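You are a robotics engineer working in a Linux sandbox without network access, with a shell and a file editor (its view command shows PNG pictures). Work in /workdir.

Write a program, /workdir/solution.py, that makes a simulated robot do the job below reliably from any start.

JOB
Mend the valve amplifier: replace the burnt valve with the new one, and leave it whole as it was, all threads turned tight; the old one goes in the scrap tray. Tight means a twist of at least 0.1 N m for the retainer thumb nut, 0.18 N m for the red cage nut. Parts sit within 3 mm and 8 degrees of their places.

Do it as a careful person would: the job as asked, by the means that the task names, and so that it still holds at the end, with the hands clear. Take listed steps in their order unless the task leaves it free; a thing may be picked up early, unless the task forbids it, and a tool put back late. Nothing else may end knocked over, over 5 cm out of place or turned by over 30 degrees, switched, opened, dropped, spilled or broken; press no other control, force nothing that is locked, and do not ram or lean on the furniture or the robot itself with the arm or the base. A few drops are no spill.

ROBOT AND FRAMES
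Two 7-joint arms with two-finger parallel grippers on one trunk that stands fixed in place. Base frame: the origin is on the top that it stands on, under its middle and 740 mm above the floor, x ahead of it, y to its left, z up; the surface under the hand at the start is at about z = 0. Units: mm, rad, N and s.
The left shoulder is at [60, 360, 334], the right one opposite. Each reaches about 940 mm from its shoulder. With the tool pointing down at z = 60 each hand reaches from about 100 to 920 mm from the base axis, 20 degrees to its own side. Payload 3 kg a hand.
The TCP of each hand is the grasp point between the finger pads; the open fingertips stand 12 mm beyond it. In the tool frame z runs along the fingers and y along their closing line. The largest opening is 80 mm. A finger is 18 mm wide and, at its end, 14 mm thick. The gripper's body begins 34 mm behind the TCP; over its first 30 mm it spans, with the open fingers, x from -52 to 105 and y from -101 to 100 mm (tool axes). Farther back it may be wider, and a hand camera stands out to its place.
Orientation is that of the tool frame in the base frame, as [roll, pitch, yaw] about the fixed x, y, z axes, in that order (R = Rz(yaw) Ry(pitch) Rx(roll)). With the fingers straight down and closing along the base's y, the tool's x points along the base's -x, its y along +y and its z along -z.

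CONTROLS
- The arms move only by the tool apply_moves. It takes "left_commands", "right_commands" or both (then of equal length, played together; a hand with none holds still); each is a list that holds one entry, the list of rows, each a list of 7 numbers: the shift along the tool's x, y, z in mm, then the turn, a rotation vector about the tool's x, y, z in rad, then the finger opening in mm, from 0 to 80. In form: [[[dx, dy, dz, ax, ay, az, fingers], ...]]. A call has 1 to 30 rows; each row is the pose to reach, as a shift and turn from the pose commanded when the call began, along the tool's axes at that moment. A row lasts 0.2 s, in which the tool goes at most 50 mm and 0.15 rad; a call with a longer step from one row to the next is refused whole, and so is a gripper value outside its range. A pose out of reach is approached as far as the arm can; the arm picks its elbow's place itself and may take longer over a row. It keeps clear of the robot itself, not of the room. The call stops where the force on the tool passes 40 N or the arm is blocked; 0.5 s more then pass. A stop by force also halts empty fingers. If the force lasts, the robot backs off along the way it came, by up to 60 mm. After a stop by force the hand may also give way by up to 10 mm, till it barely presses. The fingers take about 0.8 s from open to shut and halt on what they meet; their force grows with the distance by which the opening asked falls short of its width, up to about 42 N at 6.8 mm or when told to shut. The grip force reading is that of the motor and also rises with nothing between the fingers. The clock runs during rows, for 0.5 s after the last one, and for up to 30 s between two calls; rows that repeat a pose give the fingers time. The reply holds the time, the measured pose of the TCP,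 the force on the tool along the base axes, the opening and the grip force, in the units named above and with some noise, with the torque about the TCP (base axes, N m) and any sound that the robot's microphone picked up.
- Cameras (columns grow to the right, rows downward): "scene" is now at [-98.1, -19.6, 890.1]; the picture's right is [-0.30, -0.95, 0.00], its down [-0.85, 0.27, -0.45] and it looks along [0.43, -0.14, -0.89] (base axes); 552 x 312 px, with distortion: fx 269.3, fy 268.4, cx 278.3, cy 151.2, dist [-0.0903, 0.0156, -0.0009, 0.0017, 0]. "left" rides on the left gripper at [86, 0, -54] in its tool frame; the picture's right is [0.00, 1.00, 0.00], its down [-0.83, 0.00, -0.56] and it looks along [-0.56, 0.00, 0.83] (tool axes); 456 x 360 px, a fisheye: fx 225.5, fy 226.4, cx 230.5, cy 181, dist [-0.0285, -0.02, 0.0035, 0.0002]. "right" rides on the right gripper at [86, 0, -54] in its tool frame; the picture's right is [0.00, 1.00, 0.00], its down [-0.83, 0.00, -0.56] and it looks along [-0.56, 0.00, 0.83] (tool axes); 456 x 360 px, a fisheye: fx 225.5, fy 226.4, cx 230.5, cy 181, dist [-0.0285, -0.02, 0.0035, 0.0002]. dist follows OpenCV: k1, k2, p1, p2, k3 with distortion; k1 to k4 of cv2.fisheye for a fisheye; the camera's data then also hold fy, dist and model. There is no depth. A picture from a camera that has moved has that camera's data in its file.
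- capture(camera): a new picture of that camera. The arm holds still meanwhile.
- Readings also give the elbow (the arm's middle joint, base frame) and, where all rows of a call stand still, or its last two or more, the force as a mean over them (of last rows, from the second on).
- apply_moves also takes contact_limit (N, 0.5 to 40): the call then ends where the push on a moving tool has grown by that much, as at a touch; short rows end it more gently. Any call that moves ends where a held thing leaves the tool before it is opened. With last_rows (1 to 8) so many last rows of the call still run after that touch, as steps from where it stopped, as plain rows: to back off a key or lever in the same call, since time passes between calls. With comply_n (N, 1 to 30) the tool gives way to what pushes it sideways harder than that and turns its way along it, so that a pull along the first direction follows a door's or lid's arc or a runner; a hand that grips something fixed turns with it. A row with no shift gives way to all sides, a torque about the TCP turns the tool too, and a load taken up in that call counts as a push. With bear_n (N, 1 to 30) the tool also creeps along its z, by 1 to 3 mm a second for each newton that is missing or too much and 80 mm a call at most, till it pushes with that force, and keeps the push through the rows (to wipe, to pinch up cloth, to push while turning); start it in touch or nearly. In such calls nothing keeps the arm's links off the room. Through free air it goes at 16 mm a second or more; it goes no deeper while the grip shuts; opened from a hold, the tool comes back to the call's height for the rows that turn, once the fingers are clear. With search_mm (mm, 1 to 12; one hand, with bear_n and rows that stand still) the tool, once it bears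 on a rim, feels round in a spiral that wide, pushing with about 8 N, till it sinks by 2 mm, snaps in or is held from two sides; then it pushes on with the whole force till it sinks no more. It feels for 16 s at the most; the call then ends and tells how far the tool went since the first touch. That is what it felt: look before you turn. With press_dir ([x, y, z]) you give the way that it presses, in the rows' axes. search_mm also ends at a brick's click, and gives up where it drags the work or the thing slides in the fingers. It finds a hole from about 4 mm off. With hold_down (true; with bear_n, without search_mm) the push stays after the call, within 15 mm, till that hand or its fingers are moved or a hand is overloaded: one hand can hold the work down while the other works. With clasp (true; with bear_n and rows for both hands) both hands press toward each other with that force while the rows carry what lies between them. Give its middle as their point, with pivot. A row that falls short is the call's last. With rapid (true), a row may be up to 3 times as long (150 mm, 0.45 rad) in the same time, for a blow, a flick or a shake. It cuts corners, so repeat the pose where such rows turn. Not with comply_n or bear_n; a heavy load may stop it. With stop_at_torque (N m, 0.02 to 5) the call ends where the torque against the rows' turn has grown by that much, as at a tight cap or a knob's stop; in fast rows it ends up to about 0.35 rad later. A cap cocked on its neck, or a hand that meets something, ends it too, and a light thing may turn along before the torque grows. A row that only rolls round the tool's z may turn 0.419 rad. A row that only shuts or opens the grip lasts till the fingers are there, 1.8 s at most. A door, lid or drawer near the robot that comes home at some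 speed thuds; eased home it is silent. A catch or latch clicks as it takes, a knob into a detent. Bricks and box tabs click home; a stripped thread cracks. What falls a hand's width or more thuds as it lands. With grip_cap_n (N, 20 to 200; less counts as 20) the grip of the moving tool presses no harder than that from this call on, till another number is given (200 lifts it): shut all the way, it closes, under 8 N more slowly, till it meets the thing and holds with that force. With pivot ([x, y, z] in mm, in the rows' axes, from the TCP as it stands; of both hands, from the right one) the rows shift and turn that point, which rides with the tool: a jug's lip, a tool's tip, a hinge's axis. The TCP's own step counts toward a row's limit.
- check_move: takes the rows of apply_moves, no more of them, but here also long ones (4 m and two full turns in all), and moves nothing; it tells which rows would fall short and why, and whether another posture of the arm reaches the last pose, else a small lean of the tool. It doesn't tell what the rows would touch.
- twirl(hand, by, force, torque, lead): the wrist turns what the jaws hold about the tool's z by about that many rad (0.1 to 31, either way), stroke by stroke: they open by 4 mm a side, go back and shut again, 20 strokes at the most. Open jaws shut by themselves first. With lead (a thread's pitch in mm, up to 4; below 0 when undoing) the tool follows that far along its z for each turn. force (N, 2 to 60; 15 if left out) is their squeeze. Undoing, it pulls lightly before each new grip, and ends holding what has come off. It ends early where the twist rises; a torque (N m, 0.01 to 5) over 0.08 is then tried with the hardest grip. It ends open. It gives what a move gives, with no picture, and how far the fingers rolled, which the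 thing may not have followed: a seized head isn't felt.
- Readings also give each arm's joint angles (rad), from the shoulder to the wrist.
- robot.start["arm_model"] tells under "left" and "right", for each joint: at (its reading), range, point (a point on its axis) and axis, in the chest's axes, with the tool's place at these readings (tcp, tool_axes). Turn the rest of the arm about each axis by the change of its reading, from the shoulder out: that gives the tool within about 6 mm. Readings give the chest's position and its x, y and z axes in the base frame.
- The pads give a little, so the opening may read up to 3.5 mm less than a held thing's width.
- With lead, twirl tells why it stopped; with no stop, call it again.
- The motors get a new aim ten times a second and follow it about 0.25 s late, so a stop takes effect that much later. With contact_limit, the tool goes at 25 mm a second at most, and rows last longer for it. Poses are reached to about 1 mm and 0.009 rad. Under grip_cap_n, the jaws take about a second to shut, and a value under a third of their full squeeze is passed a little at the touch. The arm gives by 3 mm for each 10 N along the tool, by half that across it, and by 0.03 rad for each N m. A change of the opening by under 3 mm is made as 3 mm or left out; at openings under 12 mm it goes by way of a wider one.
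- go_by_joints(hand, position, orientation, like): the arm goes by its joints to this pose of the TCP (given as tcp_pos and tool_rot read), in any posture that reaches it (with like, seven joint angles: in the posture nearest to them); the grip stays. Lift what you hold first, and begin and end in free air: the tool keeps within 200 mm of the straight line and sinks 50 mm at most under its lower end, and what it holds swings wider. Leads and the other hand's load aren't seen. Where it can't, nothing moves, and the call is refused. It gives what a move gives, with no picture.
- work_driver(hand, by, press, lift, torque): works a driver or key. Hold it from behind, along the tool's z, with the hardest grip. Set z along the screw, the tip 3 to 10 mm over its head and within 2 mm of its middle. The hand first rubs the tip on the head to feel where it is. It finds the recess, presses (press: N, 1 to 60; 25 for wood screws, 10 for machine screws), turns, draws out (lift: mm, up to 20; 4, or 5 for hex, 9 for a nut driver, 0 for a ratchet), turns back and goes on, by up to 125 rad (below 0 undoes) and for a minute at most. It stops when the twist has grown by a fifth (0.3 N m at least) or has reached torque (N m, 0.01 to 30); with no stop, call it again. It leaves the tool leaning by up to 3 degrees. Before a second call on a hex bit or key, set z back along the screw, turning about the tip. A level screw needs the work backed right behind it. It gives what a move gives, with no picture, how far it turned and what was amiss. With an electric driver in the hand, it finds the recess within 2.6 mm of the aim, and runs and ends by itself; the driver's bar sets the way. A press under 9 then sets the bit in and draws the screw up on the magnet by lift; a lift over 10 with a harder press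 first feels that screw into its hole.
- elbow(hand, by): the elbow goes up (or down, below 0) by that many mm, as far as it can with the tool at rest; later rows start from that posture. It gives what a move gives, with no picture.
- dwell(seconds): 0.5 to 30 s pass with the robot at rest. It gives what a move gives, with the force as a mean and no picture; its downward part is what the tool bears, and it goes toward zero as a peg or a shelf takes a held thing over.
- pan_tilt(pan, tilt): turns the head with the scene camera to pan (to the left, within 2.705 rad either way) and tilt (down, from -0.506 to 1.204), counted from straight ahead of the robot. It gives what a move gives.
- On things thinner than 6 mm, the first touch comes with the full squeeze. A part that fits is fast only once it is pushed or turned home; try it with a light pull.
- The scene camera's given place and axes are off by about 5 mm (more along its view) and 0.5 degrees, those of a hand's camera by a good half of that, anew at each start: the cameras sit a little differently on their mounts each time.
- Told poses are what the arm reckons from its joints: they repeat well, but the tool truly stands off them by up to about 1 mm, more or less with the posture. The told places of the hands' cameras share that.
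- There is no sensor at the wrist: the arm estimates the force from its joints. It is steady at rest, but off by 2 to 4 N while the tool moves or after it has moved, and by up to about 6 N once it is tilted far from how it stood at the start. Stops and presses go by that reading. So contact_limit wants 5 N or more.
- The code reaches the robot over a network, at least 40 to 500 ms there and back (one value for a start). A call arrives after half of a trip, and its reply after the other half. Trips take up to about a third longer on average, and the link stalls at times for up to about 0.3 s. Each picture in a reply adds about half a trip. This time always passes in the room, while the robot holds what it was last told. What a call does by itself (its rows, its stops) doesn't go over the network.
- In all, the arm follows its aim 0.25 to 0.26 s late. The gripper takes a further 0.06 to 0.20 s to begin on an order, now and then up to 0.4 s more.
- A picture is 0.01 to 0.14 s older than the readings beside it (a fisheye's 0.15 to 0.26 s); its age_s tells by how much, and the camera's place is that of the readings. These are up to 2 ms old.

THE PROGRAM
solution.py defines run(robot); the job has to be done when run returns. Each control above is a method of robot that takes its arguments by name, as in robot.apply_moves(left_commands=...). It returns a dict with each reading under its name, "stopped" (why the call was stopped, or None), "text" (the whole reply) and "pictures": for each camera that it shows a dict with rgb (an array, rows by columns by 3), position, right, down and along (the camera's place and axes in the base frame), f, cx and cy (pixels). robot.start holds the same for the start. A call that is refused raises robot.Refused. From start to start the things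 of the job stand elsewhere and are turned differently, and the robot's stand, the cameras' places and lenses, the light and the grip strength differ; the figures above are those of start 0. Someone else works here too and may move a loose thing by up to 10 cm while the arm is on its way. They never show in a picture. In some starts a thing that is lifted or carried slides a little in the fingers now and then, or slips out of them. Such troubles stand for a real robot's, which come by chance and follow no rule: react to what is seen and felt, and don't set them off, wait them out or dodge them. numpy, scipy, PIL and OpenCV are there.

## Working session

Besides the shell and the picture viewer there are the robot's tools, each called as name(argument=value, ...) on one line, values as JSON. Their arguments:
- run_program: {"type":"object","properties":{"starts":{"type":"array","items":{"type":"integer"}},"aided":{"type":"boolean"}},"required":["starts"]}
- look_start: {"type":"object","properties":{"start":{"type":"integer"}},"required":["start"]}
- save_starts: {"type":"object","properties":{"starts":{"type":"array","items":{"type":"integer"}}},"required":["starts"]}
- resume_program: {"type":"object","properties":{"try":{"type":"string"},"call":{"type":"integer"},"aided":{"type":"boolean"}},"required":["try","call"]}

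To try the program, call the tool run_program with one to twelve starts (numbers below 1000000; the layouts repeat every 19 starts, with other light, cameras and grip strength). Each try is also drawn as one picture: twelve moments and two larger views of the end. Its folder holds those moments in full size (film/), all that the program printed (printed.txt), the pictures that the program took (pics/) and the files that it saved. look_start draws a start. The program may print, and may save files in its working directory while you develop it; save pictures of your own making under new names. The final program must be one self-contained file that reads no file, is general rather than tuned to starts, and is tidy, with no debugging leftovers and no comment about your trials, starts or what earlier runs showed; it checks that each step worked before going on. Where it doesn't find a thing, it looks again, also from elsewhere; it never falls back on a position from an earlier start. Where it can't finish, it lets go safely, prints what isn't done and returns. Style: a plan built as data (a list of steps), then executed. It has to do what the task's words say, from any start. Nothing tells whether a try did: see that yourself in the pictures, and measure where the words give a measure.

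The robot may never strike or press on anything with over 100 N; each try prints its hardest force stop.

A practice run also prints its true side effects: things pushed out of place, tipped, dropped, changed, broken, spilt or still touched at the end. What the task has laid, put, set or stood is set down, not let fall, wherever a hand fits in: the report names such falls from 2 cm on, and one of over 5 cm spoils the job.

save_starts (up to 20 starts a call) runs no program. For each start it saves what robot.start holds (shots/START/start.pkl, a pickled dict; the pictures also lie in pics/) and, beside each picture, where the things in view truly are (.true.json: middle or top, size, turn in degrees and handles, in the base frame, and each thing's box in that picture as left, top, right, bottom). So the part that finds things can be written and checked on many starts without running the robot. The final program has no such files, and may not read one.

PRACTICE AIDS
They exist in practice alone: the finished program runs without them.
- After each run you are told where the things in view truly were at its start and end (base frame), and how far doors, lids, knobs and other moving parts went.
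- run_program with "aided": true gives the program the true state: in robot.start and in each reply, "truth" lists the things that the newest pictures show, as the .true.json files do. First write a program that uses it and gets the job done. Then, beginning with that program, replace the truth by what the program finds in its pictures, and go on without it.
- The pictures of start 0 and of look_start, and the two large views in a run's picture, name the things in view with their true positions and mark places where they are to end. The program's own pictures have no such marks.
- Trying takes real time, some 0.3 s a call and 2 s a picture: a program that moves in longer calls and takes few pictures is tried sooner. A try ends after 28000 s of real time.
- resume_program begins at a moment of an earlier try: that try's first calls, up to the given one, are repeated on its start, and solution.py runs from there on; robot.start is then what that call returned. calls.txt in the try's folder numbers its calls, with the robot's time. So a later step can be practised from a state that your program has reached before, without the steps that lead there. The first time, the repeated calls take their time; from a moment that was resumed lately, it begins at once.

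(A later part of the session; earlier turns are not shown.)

View /workdir/dev/ov1.png

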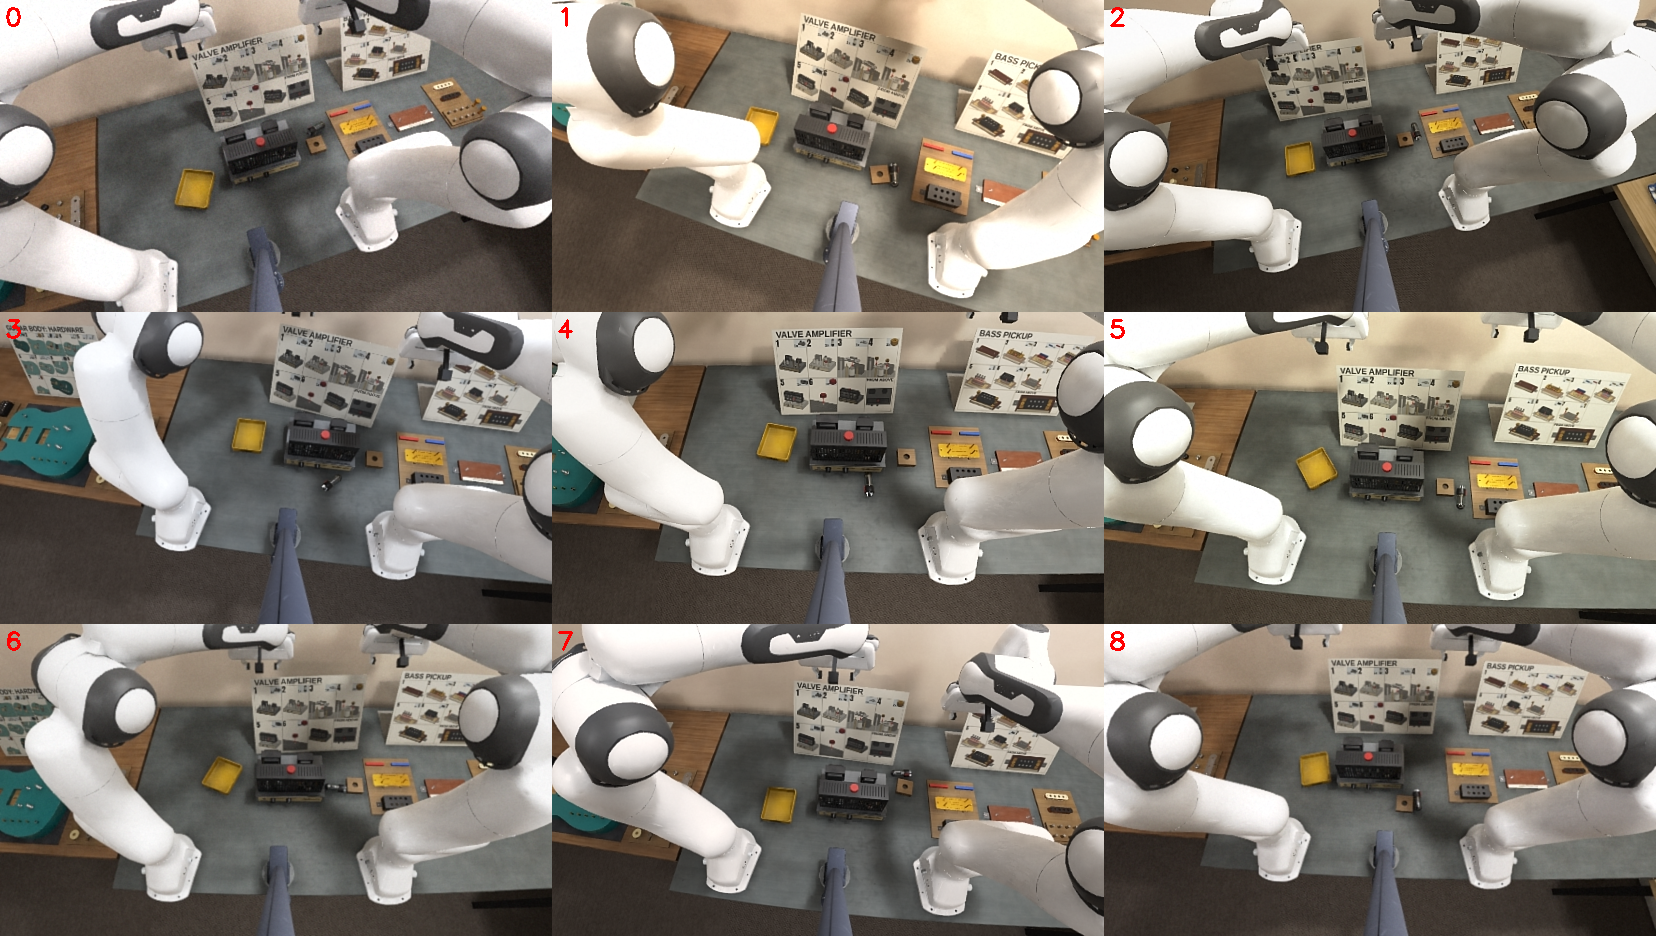

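View /workdir/dev/ov2.png

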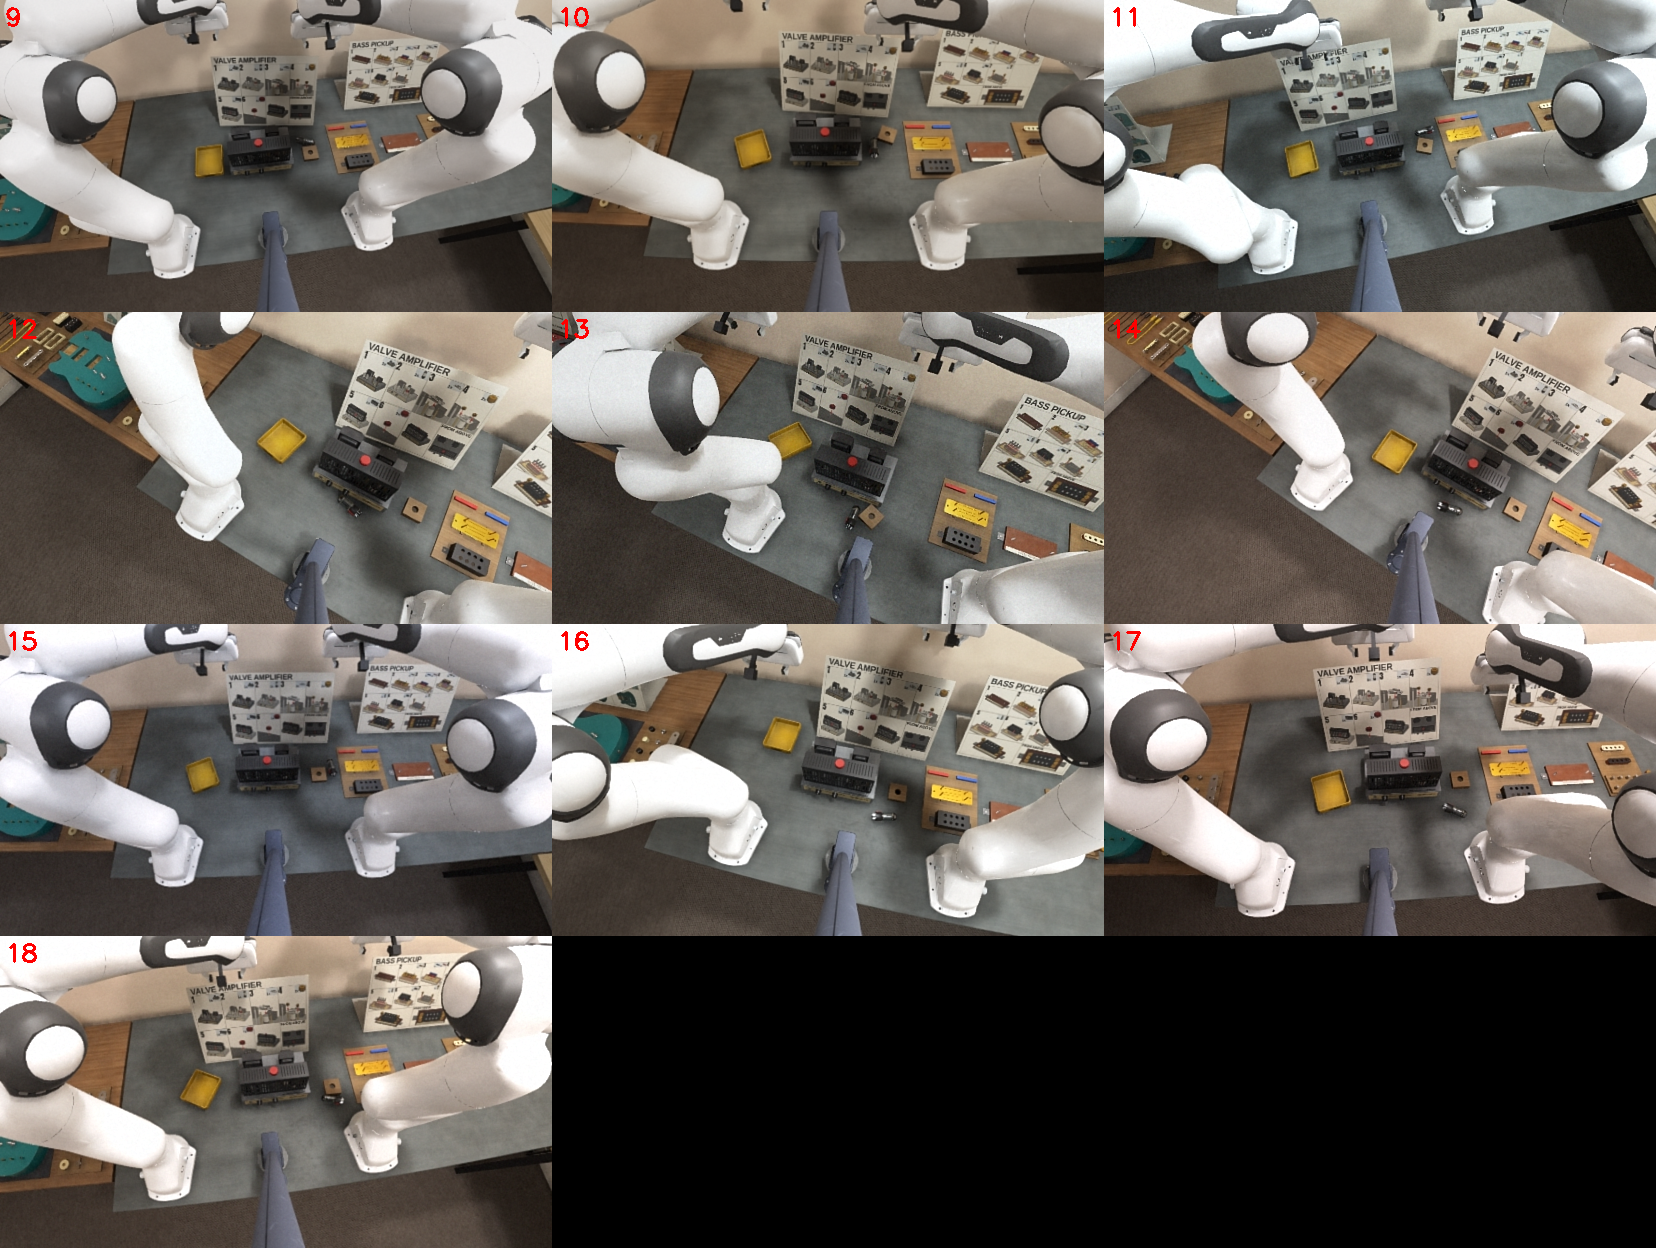

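```bash
cd /workdir; cat > dev/lib0.py <<'E'
import math, json, os, pickle
import numpy as np, cv2
from scipy.spatial.transform import Rotation as Rot

CAM_AT = np.array([86.0, 0, -54.0])
CAM_ALONG = np.array([-0.5612, 0, 0.8277])
def rz(a): return Rot.from_rotvec([0,0,a]).as_matrix()
def ry(a): return Rot.from_rotvec([0,a,0]).as_matrix()
def rx(a): return Rot.from_rotvec([a,0,0]).as_matrix()
DOWN = np.diag([-1.0, 1.0, -1.0])
def down(yaw=0.0, pitch=0.0):
    return rz(yaw) @ ry(pitch) @ DOWN
D=math.radians

class Bot:
    def __init__(s, robot):
        s.r = robot; s.last = robot.start; s.grip = {h: robot.start[h+'_grip_width'] for h in ('left','right')}
        s.grip = {h:min(80,v) for h,v in s.grip.items()}
        s.n=0; s.truth={}
        s.take(robot.start)
    def take(s, rep):
        if 'left_tcp_pos' in rep: s.last = rep
        for t in (rep.get('truth') or []): s.truth[t['name']]=t
        return rep
    def pose(s, h):
        return np.array(s.last[h+'_tcp_pos'],float), Rot.from_euler('xyz', s.last[h+'_tool_rot']).as_matrix()
    def show(s,h,tag=''):
        l=s.last
        print(tag,'t',l['t'],h,l[h+'_tcp_pos'],l[h+'_tool_rot'],'F',l[h+'_force'],'T',l[h+'_wrist_torque'],'w',l[h+'_grip_width'],l[h+'_grasp_force'],'q',l[h+'_joint angles'],'stop',l['stopped'])
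    def move(s, h, p=None, R=None, g=None, step=45.0, astep=0.14, hold=0, **kw):
        if g is not None: s.grip[h]=g
        p0,R0 = s.pose(h)
        p = p0 if p is None else np.array(p,float)
        R = R0 if R is None else R
        while True:
            p0,R0 = s.pose(h)
            d = R0.T@(p-p0); a = Rot.from_matrix(R0.T@R).as_rotvec()
            n = max(1, math.ceil(np.linalg.norm(d)/step), math.ceil(np.linalg.norm(a)/astep))
            m = min(n,30-hold)
            rows=[[*map(float,d*i/n),*map(float,a*i/n),float(s.grip[h])] for i in range(1,m+1)]
            rows+= [rows[-1]]*hold
            rep = s.take(s.r.apply_moves(**{h+'_commands':[rows]}, **kw))
            if m==n or rep['stopped']: return rep
    def rows(s,h,rows,**kw):
        s.grip[h]=rows[-1][6]
        return s.take(s.r.apply_moves(**{h+'_commands':[[list(map(float,r)) for r in rows]]}, **kw))
    def fingers(s,h,g,n=1,**kw):
        return s.rows(h,[[0,0,0,0,0,0,g]]*n,**kw)
    def snap(s,h,name=None):
        rep=s.take(s.r.capture(camera=h)); pic=rep['pictures'][h]
        if name:
            pickle.dump({'pic':pic,'truth':dict(s.truth),'last':{k:v for k,v in s.last.items() if k!='pictures'}},open(name+'.pkl','wb'))
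            cv2.imwrite(name+'.png',pic['rgb'][:,:,::-1])
        return pic
    def look(s,h,target,dist,R,name=None):
        p=np.array(target,float)-R@CAM_ALONG*dist-R@CAM_AT
        s.move(h,p,R,hold=2); s.show(h,name or '')
        return s.snap(h,name)
E
cat > dev/e1.py <<'E'
def run(robot):
    print(os.getcwd(), os.path.exists('/workdir/dev'))
    b=Bot(robot)
    print(b.truth)
    h='right'
    b.move('left',[400,400,400],down())
    b.move(h,[425,-150,430],down())
    print(b.last['text'])
    print(b.last.keys(), b.last.get('pictures',{}).keys())
    R=down(0,D(-25))
    for i,(y,z) in enumerate([(-20,190),(-110,190),(-200,190),(-290,190),(-290,90),(-200,90),(-110,90),(-20,90)]):
        x = 510+ z*0.36
        R=down(0,D(-15)) if z>100 else down(0,D(0))
        b.look(h,[x,y,z],190 if z>100 else 230,R,f'leaf{i}')
    b.move(h,[400,-90,330],down())
    b.look(h,[304,-88,160],200,down(),'a0')
    b.look(h,[304,-88,160],200,down(0,D(34)),'a1')
    b.move(h,[300,-90,330],down())
    b.look(h,[290,-88,100],220,down(0,D(-20)),'a2')
    b.move(h,[300,-200,330],down())
    b.look(h,[304,-150,100],220,down(D(80),D(-10)),'a3')
    b.move(h,[300,-300,300],down())
    b.look(h,[383,-320,15],160,down(0,D(20)),'v0')
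    b.look(h,[316,-295,20],140,down(0,D(20)),'v1')
    b.look(h,[383,-320,15],140,down(D(-20),D(0)),'v2')
    b.move(h,[300,-300,300],down())
    print(b.truth)
E
cat > dev/mk.sh <<'E'
#!/bin/bash
cd /workdir; cat "$@" > solution.py; python3 -m py_compile solution.py && echo ok
E
chmod +x dev/mk.sh; dev/mk.sh dev/lib0.py dev/e1.py
```

```text
ok
```

run_program(starts=[0], aided=true)

```text
start 0: the program ran to its end; ended at 54 s after 37 calls; force stops 0; side effects: none; picture: runs/003_start0/film.png
truly, at the start (base frame, mm): valve cage middle [304.0, -88.0, 107.0], turned -90.0 degrees; new valve middle [383.0, -320.0, 15.0], turned -158.0 degrees; red cage nut middle [304.0, -88.0, 170.0], turned -90.0 degrees; burnt valve middle [304.0, -153.0, 96.0], turned -90.0 degrees; scrap top [283.0, 161.0, 4.0], turned -114.0 degrees; leaflet middle [599.0, -154.0, 133.0], turned -87.0 degrees; valve amplifier middle [349.0, -90.0, 87.0], turned -90.0 degrees; red bar magnet middle [421.0, -433.0, 13.0], turned -90.0 degrees; valve holding block middle [316.0, -295.0, 11.0], turned -90.0 degrees; brass base plate middle [348.0, -485.0, 31.0], turned -90.0 degrees
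truly, at the end (base frame, mm): valve cage middle [304.0, -88.0, 107.0], turned -90.0 degrees; new valve middle [383.0, -320.0, 15.0], turned -158.0 degrees; red cage nut middle [304.0, -88.0, 170.0], turned -90.0 degrees; burnt valve middle [304.0, -153.0, 96.0], turned -90.0 degrees; scrap top [283.0, 161.0, 4.0], turned -114.0 degrees; valve holding block middle [316.0, -295.0, 11.0], turned -90.0 degrees; pickup cover middle [248.0, -485.0, 25.0], turned -90.0 degrees; red bar magnet middle [421.0, -433.0, 13.0], turned -90.0 degrees; brass base plate middle [348.0, -485.0, 31.0], turned -90.0 degrees; valve amplifier middle [349.0, -90.0, 87.0], turned -90.0 degrees; valve amplifier tone knob middle [253.0, -85.0, 32.0], turned to 0.0 degrees (shut 0.0, open 300.0); cover board middle [331.0, -485.0, 8.0], turned -90.0 degrees; valve amplifier volume knob middle [253.0, -28.0, 32.0], turned to 0.0 degrees (shut 0.0, open 300.0); leaflet middle [599.0, -154.0, 133.0], turned -87.0 degrees; blue bar magnet middle [421.0, -537.0, 13.0], turned -90.0 degrees; control plate middle [296.0, 585.0, 16.0], turned 0.0 degrees
truly, parts that move: valve amplifier tone knob turns from 0 (shut) to 300 (open) degrees: 0 at the start, 0 to 0 on the way, 0 at the end; valve amplifier volume knob turns from 0 (shut) to 300 (open) degrees: 0 at the start, 0 to 0 on the way, 0 at the end
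.0]}, 'red cage nut': {'name': 'red cage nut', 'centre': [304.0, -88.0, 170.0], 'size': [28.0, 28.0, 17.0], 'yaw': -90.0, 'tilt': 0, 'foot_top_z': [161.0, 178.0]}, 'burnt valve': {'name': 'burnt valve', 'centre': [304.0, -153.0, 96.0], 'size': [32.0, 32.0, 85.0], 'yaw': -90.0, 'tilt': 0, 'foot_top_z': [53.0, 139.0]}, 'scrap': {'name': 'scrap', 'top': [283.0, 161.0, 4.0], 'size': [104.0, 124.0], 'yaw': -114.0}, 'leaflet': {'name': 'leaflet', 'centre': [599.0, -154.0, 133.0], 'size': [420.0, 193.0, 265.0], 'yaw': -87.0, 'tilt': 0, 'foot_top_z': [0.0, 265.0]}, 'valve amplifier': {'name': 'valve amplifier', 'centre': [349.0, -90.0, 87.0], 'size': [250.0, 175.0, 174.0], 'yaw': -90.0, 'tilt': 0, 'foot_top_z': [0.0, 174.0]}, 'red bar magnet': {'name': 'red bar magnet', 'centre': [421.0, -433.0, 13.0], 'size': [74.0, 11.0, 10.0], 'yaw': -90.0, 'tilt': 0, 'foot_top_z': [8.0, 18.0]}, 'valve holding block': {'name': 'valve holding block', 'centre': [316.0, -295.0, 11.0], 'size': [60.0, 60.0, 21.0], 'yaw': -90.0, 'tilt': 0, 'foot_top_z': [0.0, 21.0]}, 'brass base plate': {'name': 'brass base plate', 'centre': [348.0, -485.0, 31.0], 'size': [144.0, 50.0, 32.0], 'yaw': -90.0, 'tilt': 0, 'foot_top_z': [15.0, 47.0]}, 'control plate': {'name': 'control plate', 'centre': [296.0, 585.0, 16.0], 'size': [178.0, 32.0, 2.0], 'yaw': 0.0, 'tilt': 0, 'foot_top_z': [15.0, 17.0]}, 'valve amplifier tone knob': {'name': 'valve amplifier tone knob', 'centre': [253.0, -85.0, 32.0], 'handles': [[251.0, -85.0, 32.0]], 'moves': 'turns', 'axis': [1.0, 0.0, 0.0], 'pivot': [261.0, -85.0, 32.0], 'now': 0.0, 'shut_open': [0.0, 300.0]}, 'valve amplifier volume knob': {'name': 'valve amplifier volume knob', 'centre': [253.0, -28.0, 32.0], 'handles': [[251.0, -28.0, 32.0]], 'moves': 'turns', 'axis': [1.0, 0.0, 0.0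], 'pivot': [261.0, -28.0, 32.0], 'now': 0.0, 'shut_open': [0.0, 300.0]}, 'scrap tray': {'name': 'scrap tray', 'centre': [283.0, 161.0, 15.0], 'size': [110.0, 130.0, 30.0], 'yaw': -114.0, 'tilt': 0, 'foot_top_z': [0.0, 30.0]}, 'blue bar magnet': {'name': 'blue bar magnet', 'centre': [421.0, -537.0, 13.0], 'size': [74.0, 11.0, 10.0], 'yaw': -90.0, 'tilt': 0, 'foot_top_z': [8.0, 18.0]}, 'cover board': {'name': 'cover board', 'centre': [331.0, -485.0, 8.0], 'size': [190.0, 240.0, 15.0], 'yaw': -90.0, 'tilt': 0, 'foot_top_z': [0.0, 15.0]}, 'pickup cover': {'name': 'pickup cover', 'centre': [248.0, -485.0, 25.0], 'size': [143.0, 50.0, 33.0], 'yaw': -90.0, 'tilt': 0, 'foot_top_z': [8.0, 41.0]}}
```

```bash
cd /workdir; ls runs/003_start0 runs/003_start0/*/; cut -c1-400 runs/003_start0/printed.txt | head -60; cat runs/003_start0/calls.txt | cut -c1-200 | head
```

```text
runs/003_start0:
a0.pkl
a0.png
a1.pkl
a1.png
a2.pkl
a2.png
a3.pkl
a3.png
calls.txt
film
film.png
leaf0.pkl
leaf0.png
leaf1.pkl
leaf1.png
leaf2.pkl
leaf2.png
leaf3.pkl
leaf3.png
leaf4.pkl
leaf4.png
leaf5.pkl
leaf5.png
leaf6.pkl
leaf6.png
leaf7.pkl
leaf7.png
pics
printed.txt
solution.py
v0.pkl
v0.png
v1.pkl
v1.png
v2.pkl
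v2.png

runs/003_start0/film/:
00_0s.png
01_5s.png
02_10s.png
03_10s.png
04_17s.png
05_23s.png
06_30s.png
07_37s.png
08_44s.png
09_44s.png
10_51s.png
11_54s.png

runs/003_start0/pics/:
000_left.json
000_left.png
000_right.json
000_right.png
000_scene.json
000_scene.png
005_right.json
005_right.png
008_right.json
008_right.png
010_right.json
010_right.png
012_right.json
012_right.png
015_right.json
015_right.png
017_right.json
017_right.png
019_right.json
019_right.png
022_right.json
022_right.png
025_right.json
025_right.png
028_right.json
028_right.png
031_right.json
031_right.png
035_right.json
035_right.png
039_right.json
039_right.png
041_right.json
041_right.png
044_right.json
044_right.png
/workdir/runs/003_start0 True
{'valve cage': {'name': 'valve cage', 'centre': [304.0, -88.0, 107.0], 'size': [224.0, 54.0, 109.0], 'yaw': -90.0, 'tilt': 0, 'foot_top_z': [52.0, 161.0]}, 'new valve': {'name': 'new valve', 'centre': [383.0, -320.0, 15.0], 'size': [32.0, 32.0, 85.0], 'yaw': -158.0, 'tilt': 93, 'foot_top_z': [-8.0, 38.0]}, 'red cage nut': {'name': 'red cage nut', 'centre': [304.0, -88.0, 170.0], 'size': [28.0, 28.
t: 5.1
left_tcp_pos: [398.8, 399.2, 400.1]
left_tool_rot: [-3.14, -0.001, -3.142]
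left_force: [0.3, 2.1, -1.0]
left_wrist_torque: [-0.04, 0.02, 0.02]
left_grip_width: 80.1
left_grasp_force: 0.1
left_joint angles: [0.209, -0.721, -0.262, 2.529, -0.176, 1.321, 0.056]
left_elbow: [-81.0, 412.0, 623.9]
right_tcp_pos: [425.2, -150.9, 429.8]
right_tool_rot: [3.141, 0.002, -3.14]
right_force: [-0.8, 0.6, 0.6]
right_wrist_torque: [-0.09, 0.01, -0.02]
right_grip_width: 80.1
right_grasp_force: 0.1
right_joint angles: [0.15, -0.464, 0.309, 2.265, 0.14, 1.321, 0.393]
right_elbow: [-14.0, -346.0, 651.9]
right joints allow a turn about the tool's z of: [2.618, -5.236]
chest position: [0.1, -0.0, 333.9]
chest axes: [[1.0, 0.0, 0.0], [0.0, 1.0, 0.0], [0.0, 0.0, 1.0]]
head pan, tilt: [-0.305, 1.098]
dict_keys(['stopped', 'text', 't', 'left_tcp_pos', 'left_tool_rot', 'left_force', 'left_wrist_torque', 'left_grip_width', 'left_grasp_force', 'left_joint angles', 'left_elbow', 'right_tcp_pos', 'right_tool_rot', 'right_force', 'right_wrist_torque', 'right_grip_width', 'right_grasp_force', 'right_joint angles', 'right_elbow', "right joints allow a turn about the tool's z of", 'chest position', 'che
leaf0 t 7.3 right [532.1, -20.6, 284.1] [-3.136, 0.258, 3.14] F [0.8, 0.7, 1.1] T [-0.15, 0.06, 0.03] w 80.1 0.1 q [0.133, 0.075, 0.525, 2.175, -0.304, 0.719, 0.866] stop None
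leaf1 t 10.1 right [531.8, -109.1, 283.9] [3.138, 0.262, 3.138] F [0.7, 0.4, 0.9] T [-0.05, 0.08, 0.08] w 80.1 0.2 q [0.059, -0.084, 0.449, 2.363, -0.15, 0.63, 0.625] stop None
leaf2 t 12.5 right [532.3, -200.1, 284.9] [3.138, 0.262, 3.138] F [0.4, 0.1, 1.8] T [-0.02, 0.11, -0.08] w 80.1 0.1 q [0.019, -0.197, 0.323, 2.492, -0.04, 0.59, 0.379] stop None
leaf3 t 14.6 right [531.7, -290.2, 284.1] [-3.14, 0.265, -3.136] F [0.4, 0.4, 0.1] T [-0.12, -0.08, -0.1] w 80.1 0.0 q [-0.023, -0.26, 0.18, 2.571, 0.009, 0.564, 0.145] stop None
leaf4 t 16.7 right [499.6, -289.6, 227.0] [-3.137, -0.002, -3.138] F [1.7, 1.0, -0.4] T [-0.06, 0.13, -0.05] w 80.1 0.0 q [-0.014, -0.148, 0.176, 2.538, 0.031, 0.754, 0.133] stop None
leaf5 t 18.9 right [499.0, -199.9, 226.5] [3.14, 0.0, 3.14] F [0.6, -0.2, 0.6] T [-0.11, 0.02, -0.06] w 80.1 0.1 q [0.07, -0.089, 0.279, 2.47, 0.038, 0.756, 0.323] stop None
leaf6 t 21.0 right [500.1, -110.4, 226.2] [3.14, 0.002, 3.14] F [1.0, 0.5, 0.9] T [-0.1, 0.1, -0.04] w 80.1 0.0 q [0.148, 0.023, 0.368, 2.342, -0.01, 0.777, 0.524] stop None
leaf7 t 23.3 right [499.3, -20.2, 226.2] [3.14, 0.002, 3.14] F [0.0, 0.2, 1.0] T [-0.17, -0.08, -0.2] w 80.1 0.0 q [0.244, 0.168, 0.422, 2.166, -0.091, 0.824, 0.724] stop None
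a0 t 27.4 right [278.4, -88.5, 272.7] [-3.135, -0.004, -3.141] F [1.4, 0.7, 1.0] T [0.0, 0.22, 0.13] w 80.1 0.0 q [0.422, -0.607, 0.48, 2.756, 0.323, 0.97, 0.639] stop None
a1 t 30.1 right [345.0, -88.6, 267.5] [-3.141, -0.593, -3.14] F [0.7, 0.0, -1.0] T [-0.16, 0.2, -0.14] w 80.1 0.0 q [0.309, -0.089, 0.29, 2.321, 0.347, 1.428, 0.449] stop None
a2 t 34.7 right [210.7, -88.0, 207.1] [-3.138, 0.344, -3.134] F [0.4, 0.2, 0.9] T [-0.12, 0.11, 0.09] w 80.1 0.1 q [0.463, -0.869, 1.016, 3.028, 0.635, 0.665, 0.792] stop None
a3 t 40.4 right [293.5, -208.5, 219.2] [3.137, 0.174, -1.745] F [1.6, -0.3, -0.8] T [-0.06, 0.28, 0.05] w 80.1 0.1 q [-0.209, -1.087, 0.881, 3.032, 1.031, 1.161, -1.59] stop None
v0 t 46.4 right [407.0, -319.2, 89.4] [3.138, -0.345, 3.138] F [0.9, 0.7, -0.8] T [-0.32, 0.08, 0.1] w 80.1 0.1 q [-1.531, -0.806, 1.768, 2.571, 0.97, 1.124, -0.602] stop None
v1 t 48.5 right [343.9, -296.0, 76.1] [-3.14, -0.354, -3.14] F [0.4, -0.3, -0.9] T [-0.08, 0.18, -0.03] w 80.1 0.0 q [-1.306, -0.775, 1.733, 2.737, 1.051, 1.077, -0.569] stop None
v2 t 51.0 right [389.5, -322.3, 77.4] [3.141, 0.002, 2.796] F [-0.1, 0.9, 1.0] T [-0.26, 0.06, -0.12] w 80.1 0.1 q [-1.295, -0.803, 1.754, 2.794, 1.412, 0.798, -0.464] stop None
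{'valve cage': {'name': 'valve cage', 'centre': [304.0, -88.0, 107.0], 'size': [224.0, 54.0, 109.0], 'yaw': -90.0, 'tilt': 0, 'foot_top_z': [52.0, 161.0]}, 'new valve': {'name': 'new valve', 'centre': [383.0, -320.0, 15.0], 'size': [32.0, 32.0, 85.0], 'yaw': -158.0, 'tilt': 93, 'foot_top_z': [-8.0, 38.0]}, 'red cage nut': {'name': 'red cage nut', 'centre': [304.0, -88.0, 170.0], 'size': [28.0, 28.
1 2.5 s apply_moves
2 5.1 s apply_moves
3 7.3 s apply_moves
4 7.6 s capture
5 10.1 s apply_moves
6 10.5 s capture
7 12.5 s apply_moves
8 12.8 s capture
9 14.6 s apply_moves
10 14.9 s capture
```

View /workdir/runs/003_start0/film.png

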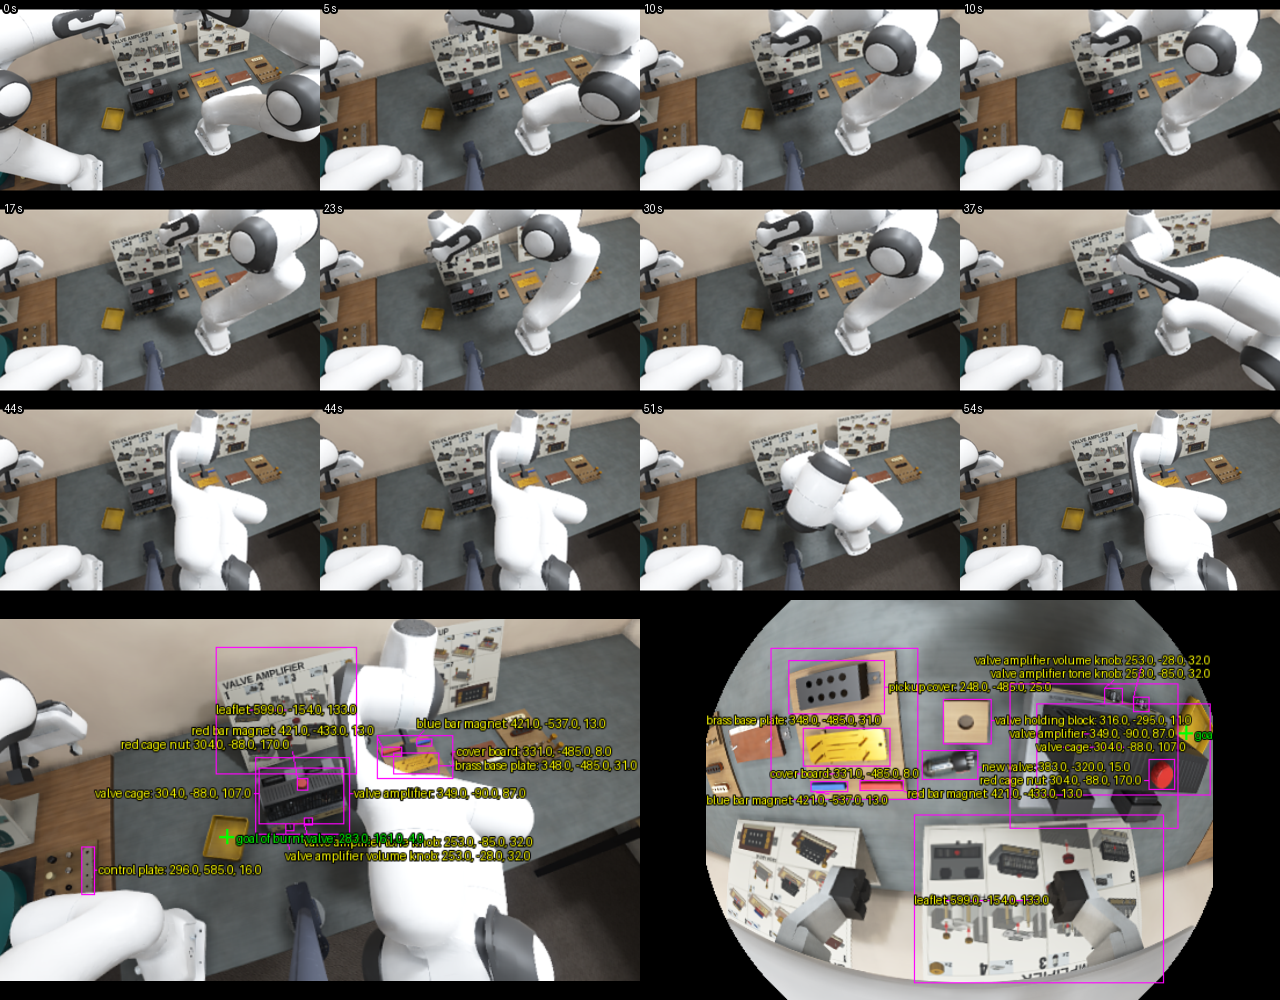

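```bash
cd /workdir; cat > dev/mont.py <<'E'
import sys, cv2, numpy as np
# mont.py out cols scale flip files...
out,cols,sc,flip=sys.argv[1],int(sys.argv[2]),float(sys.argv[3]),int(sys.argv[4])
ims=[]
for f in sys.argv[5:]:
    im=cv2.imread(f)
    if flip: im=im[::-1,::-1]
    im=cv2.resize(im,None,fx=sc,fy=sc,interpolation=cv2.INTER_CUBIC if sc>1 else cv2.INTER_AREA)
    cv2.putText(im,f.split('/')[-1][:-4],(5,18),0,0.55,(0,255,255),1)
    ims.append(im)
H=max(i.shape[0] for i in ims);W=max(i.shape[1] for i in ims)
ims=[np.pad(i,((0,H-i.shape[0]),(0,W-i.shape[1]),(0,0))) for i in ims]
while len(ims)%cols: ims.append(np.zeros_like(ims[0]))
cv2.imwrite(out,np.vstack([np.hstack(ims[i:i+cols]) for i in range(0,len(ims),cols)]))
E
R=runs/003_start0; python3 dev/mont.py dev/m1.png 2 2 1 $R/leaf{0,1,2,3}.png; python3 dev/mont.py dev/m2.png 2 2 1 $R/leaf{7,6,5,4}.png
```

```text
(no output)
```

View /workdir/dev/m1.png

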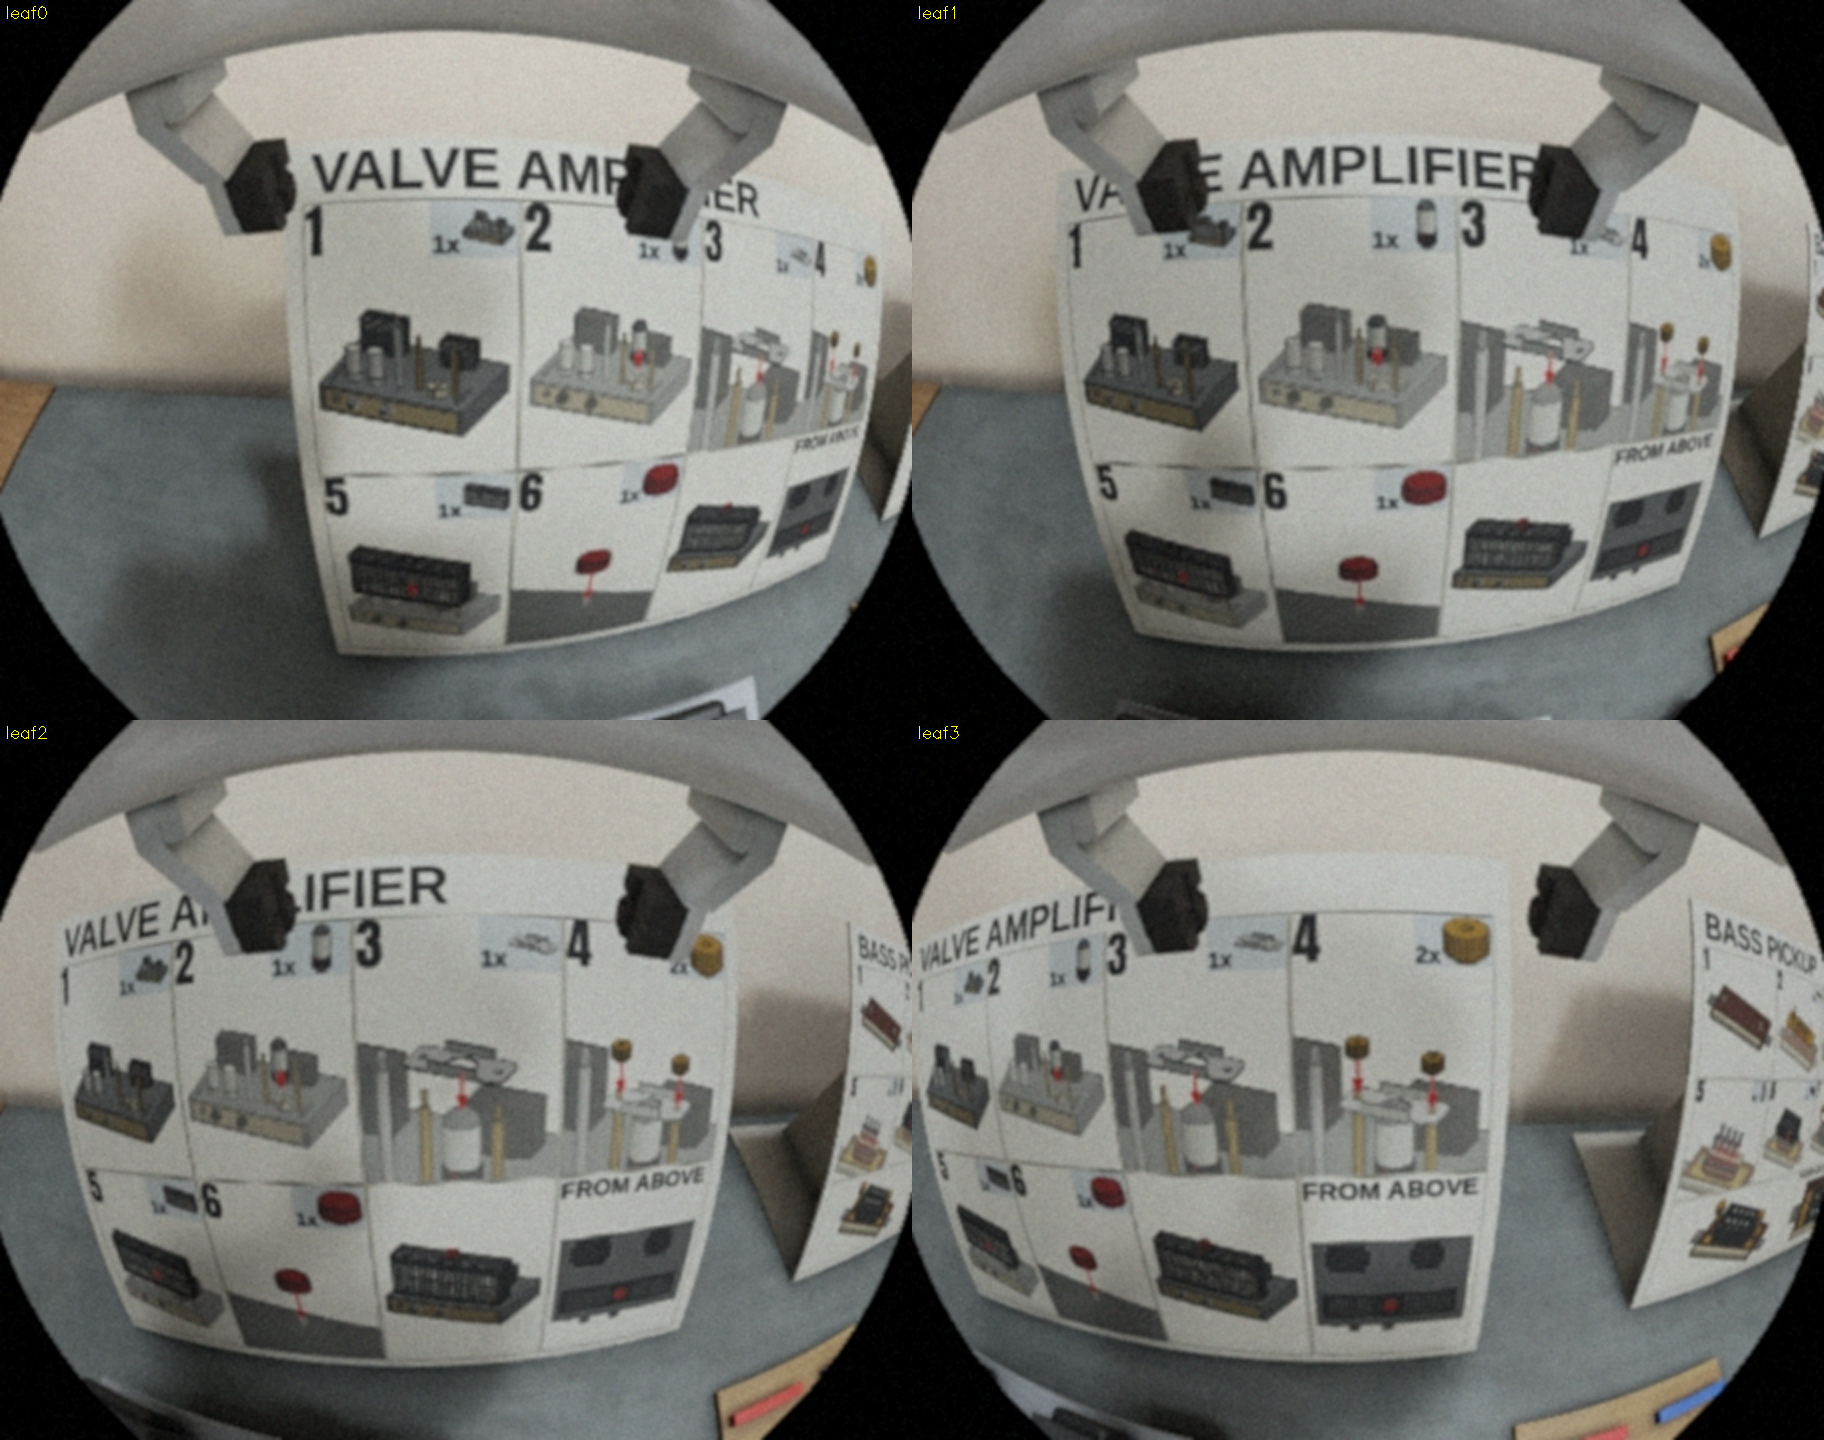

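```bash
cd /workdir; R=runs/003_start0; python3 dev/mont.py dev/m1.png 2 1.8 1 $R/a{0,1,2,3}.png; python3 dev/mont.py dev/m2.png 2 1.8 1 $R/v{0,1,2}.png
```

```text
(no output)
```

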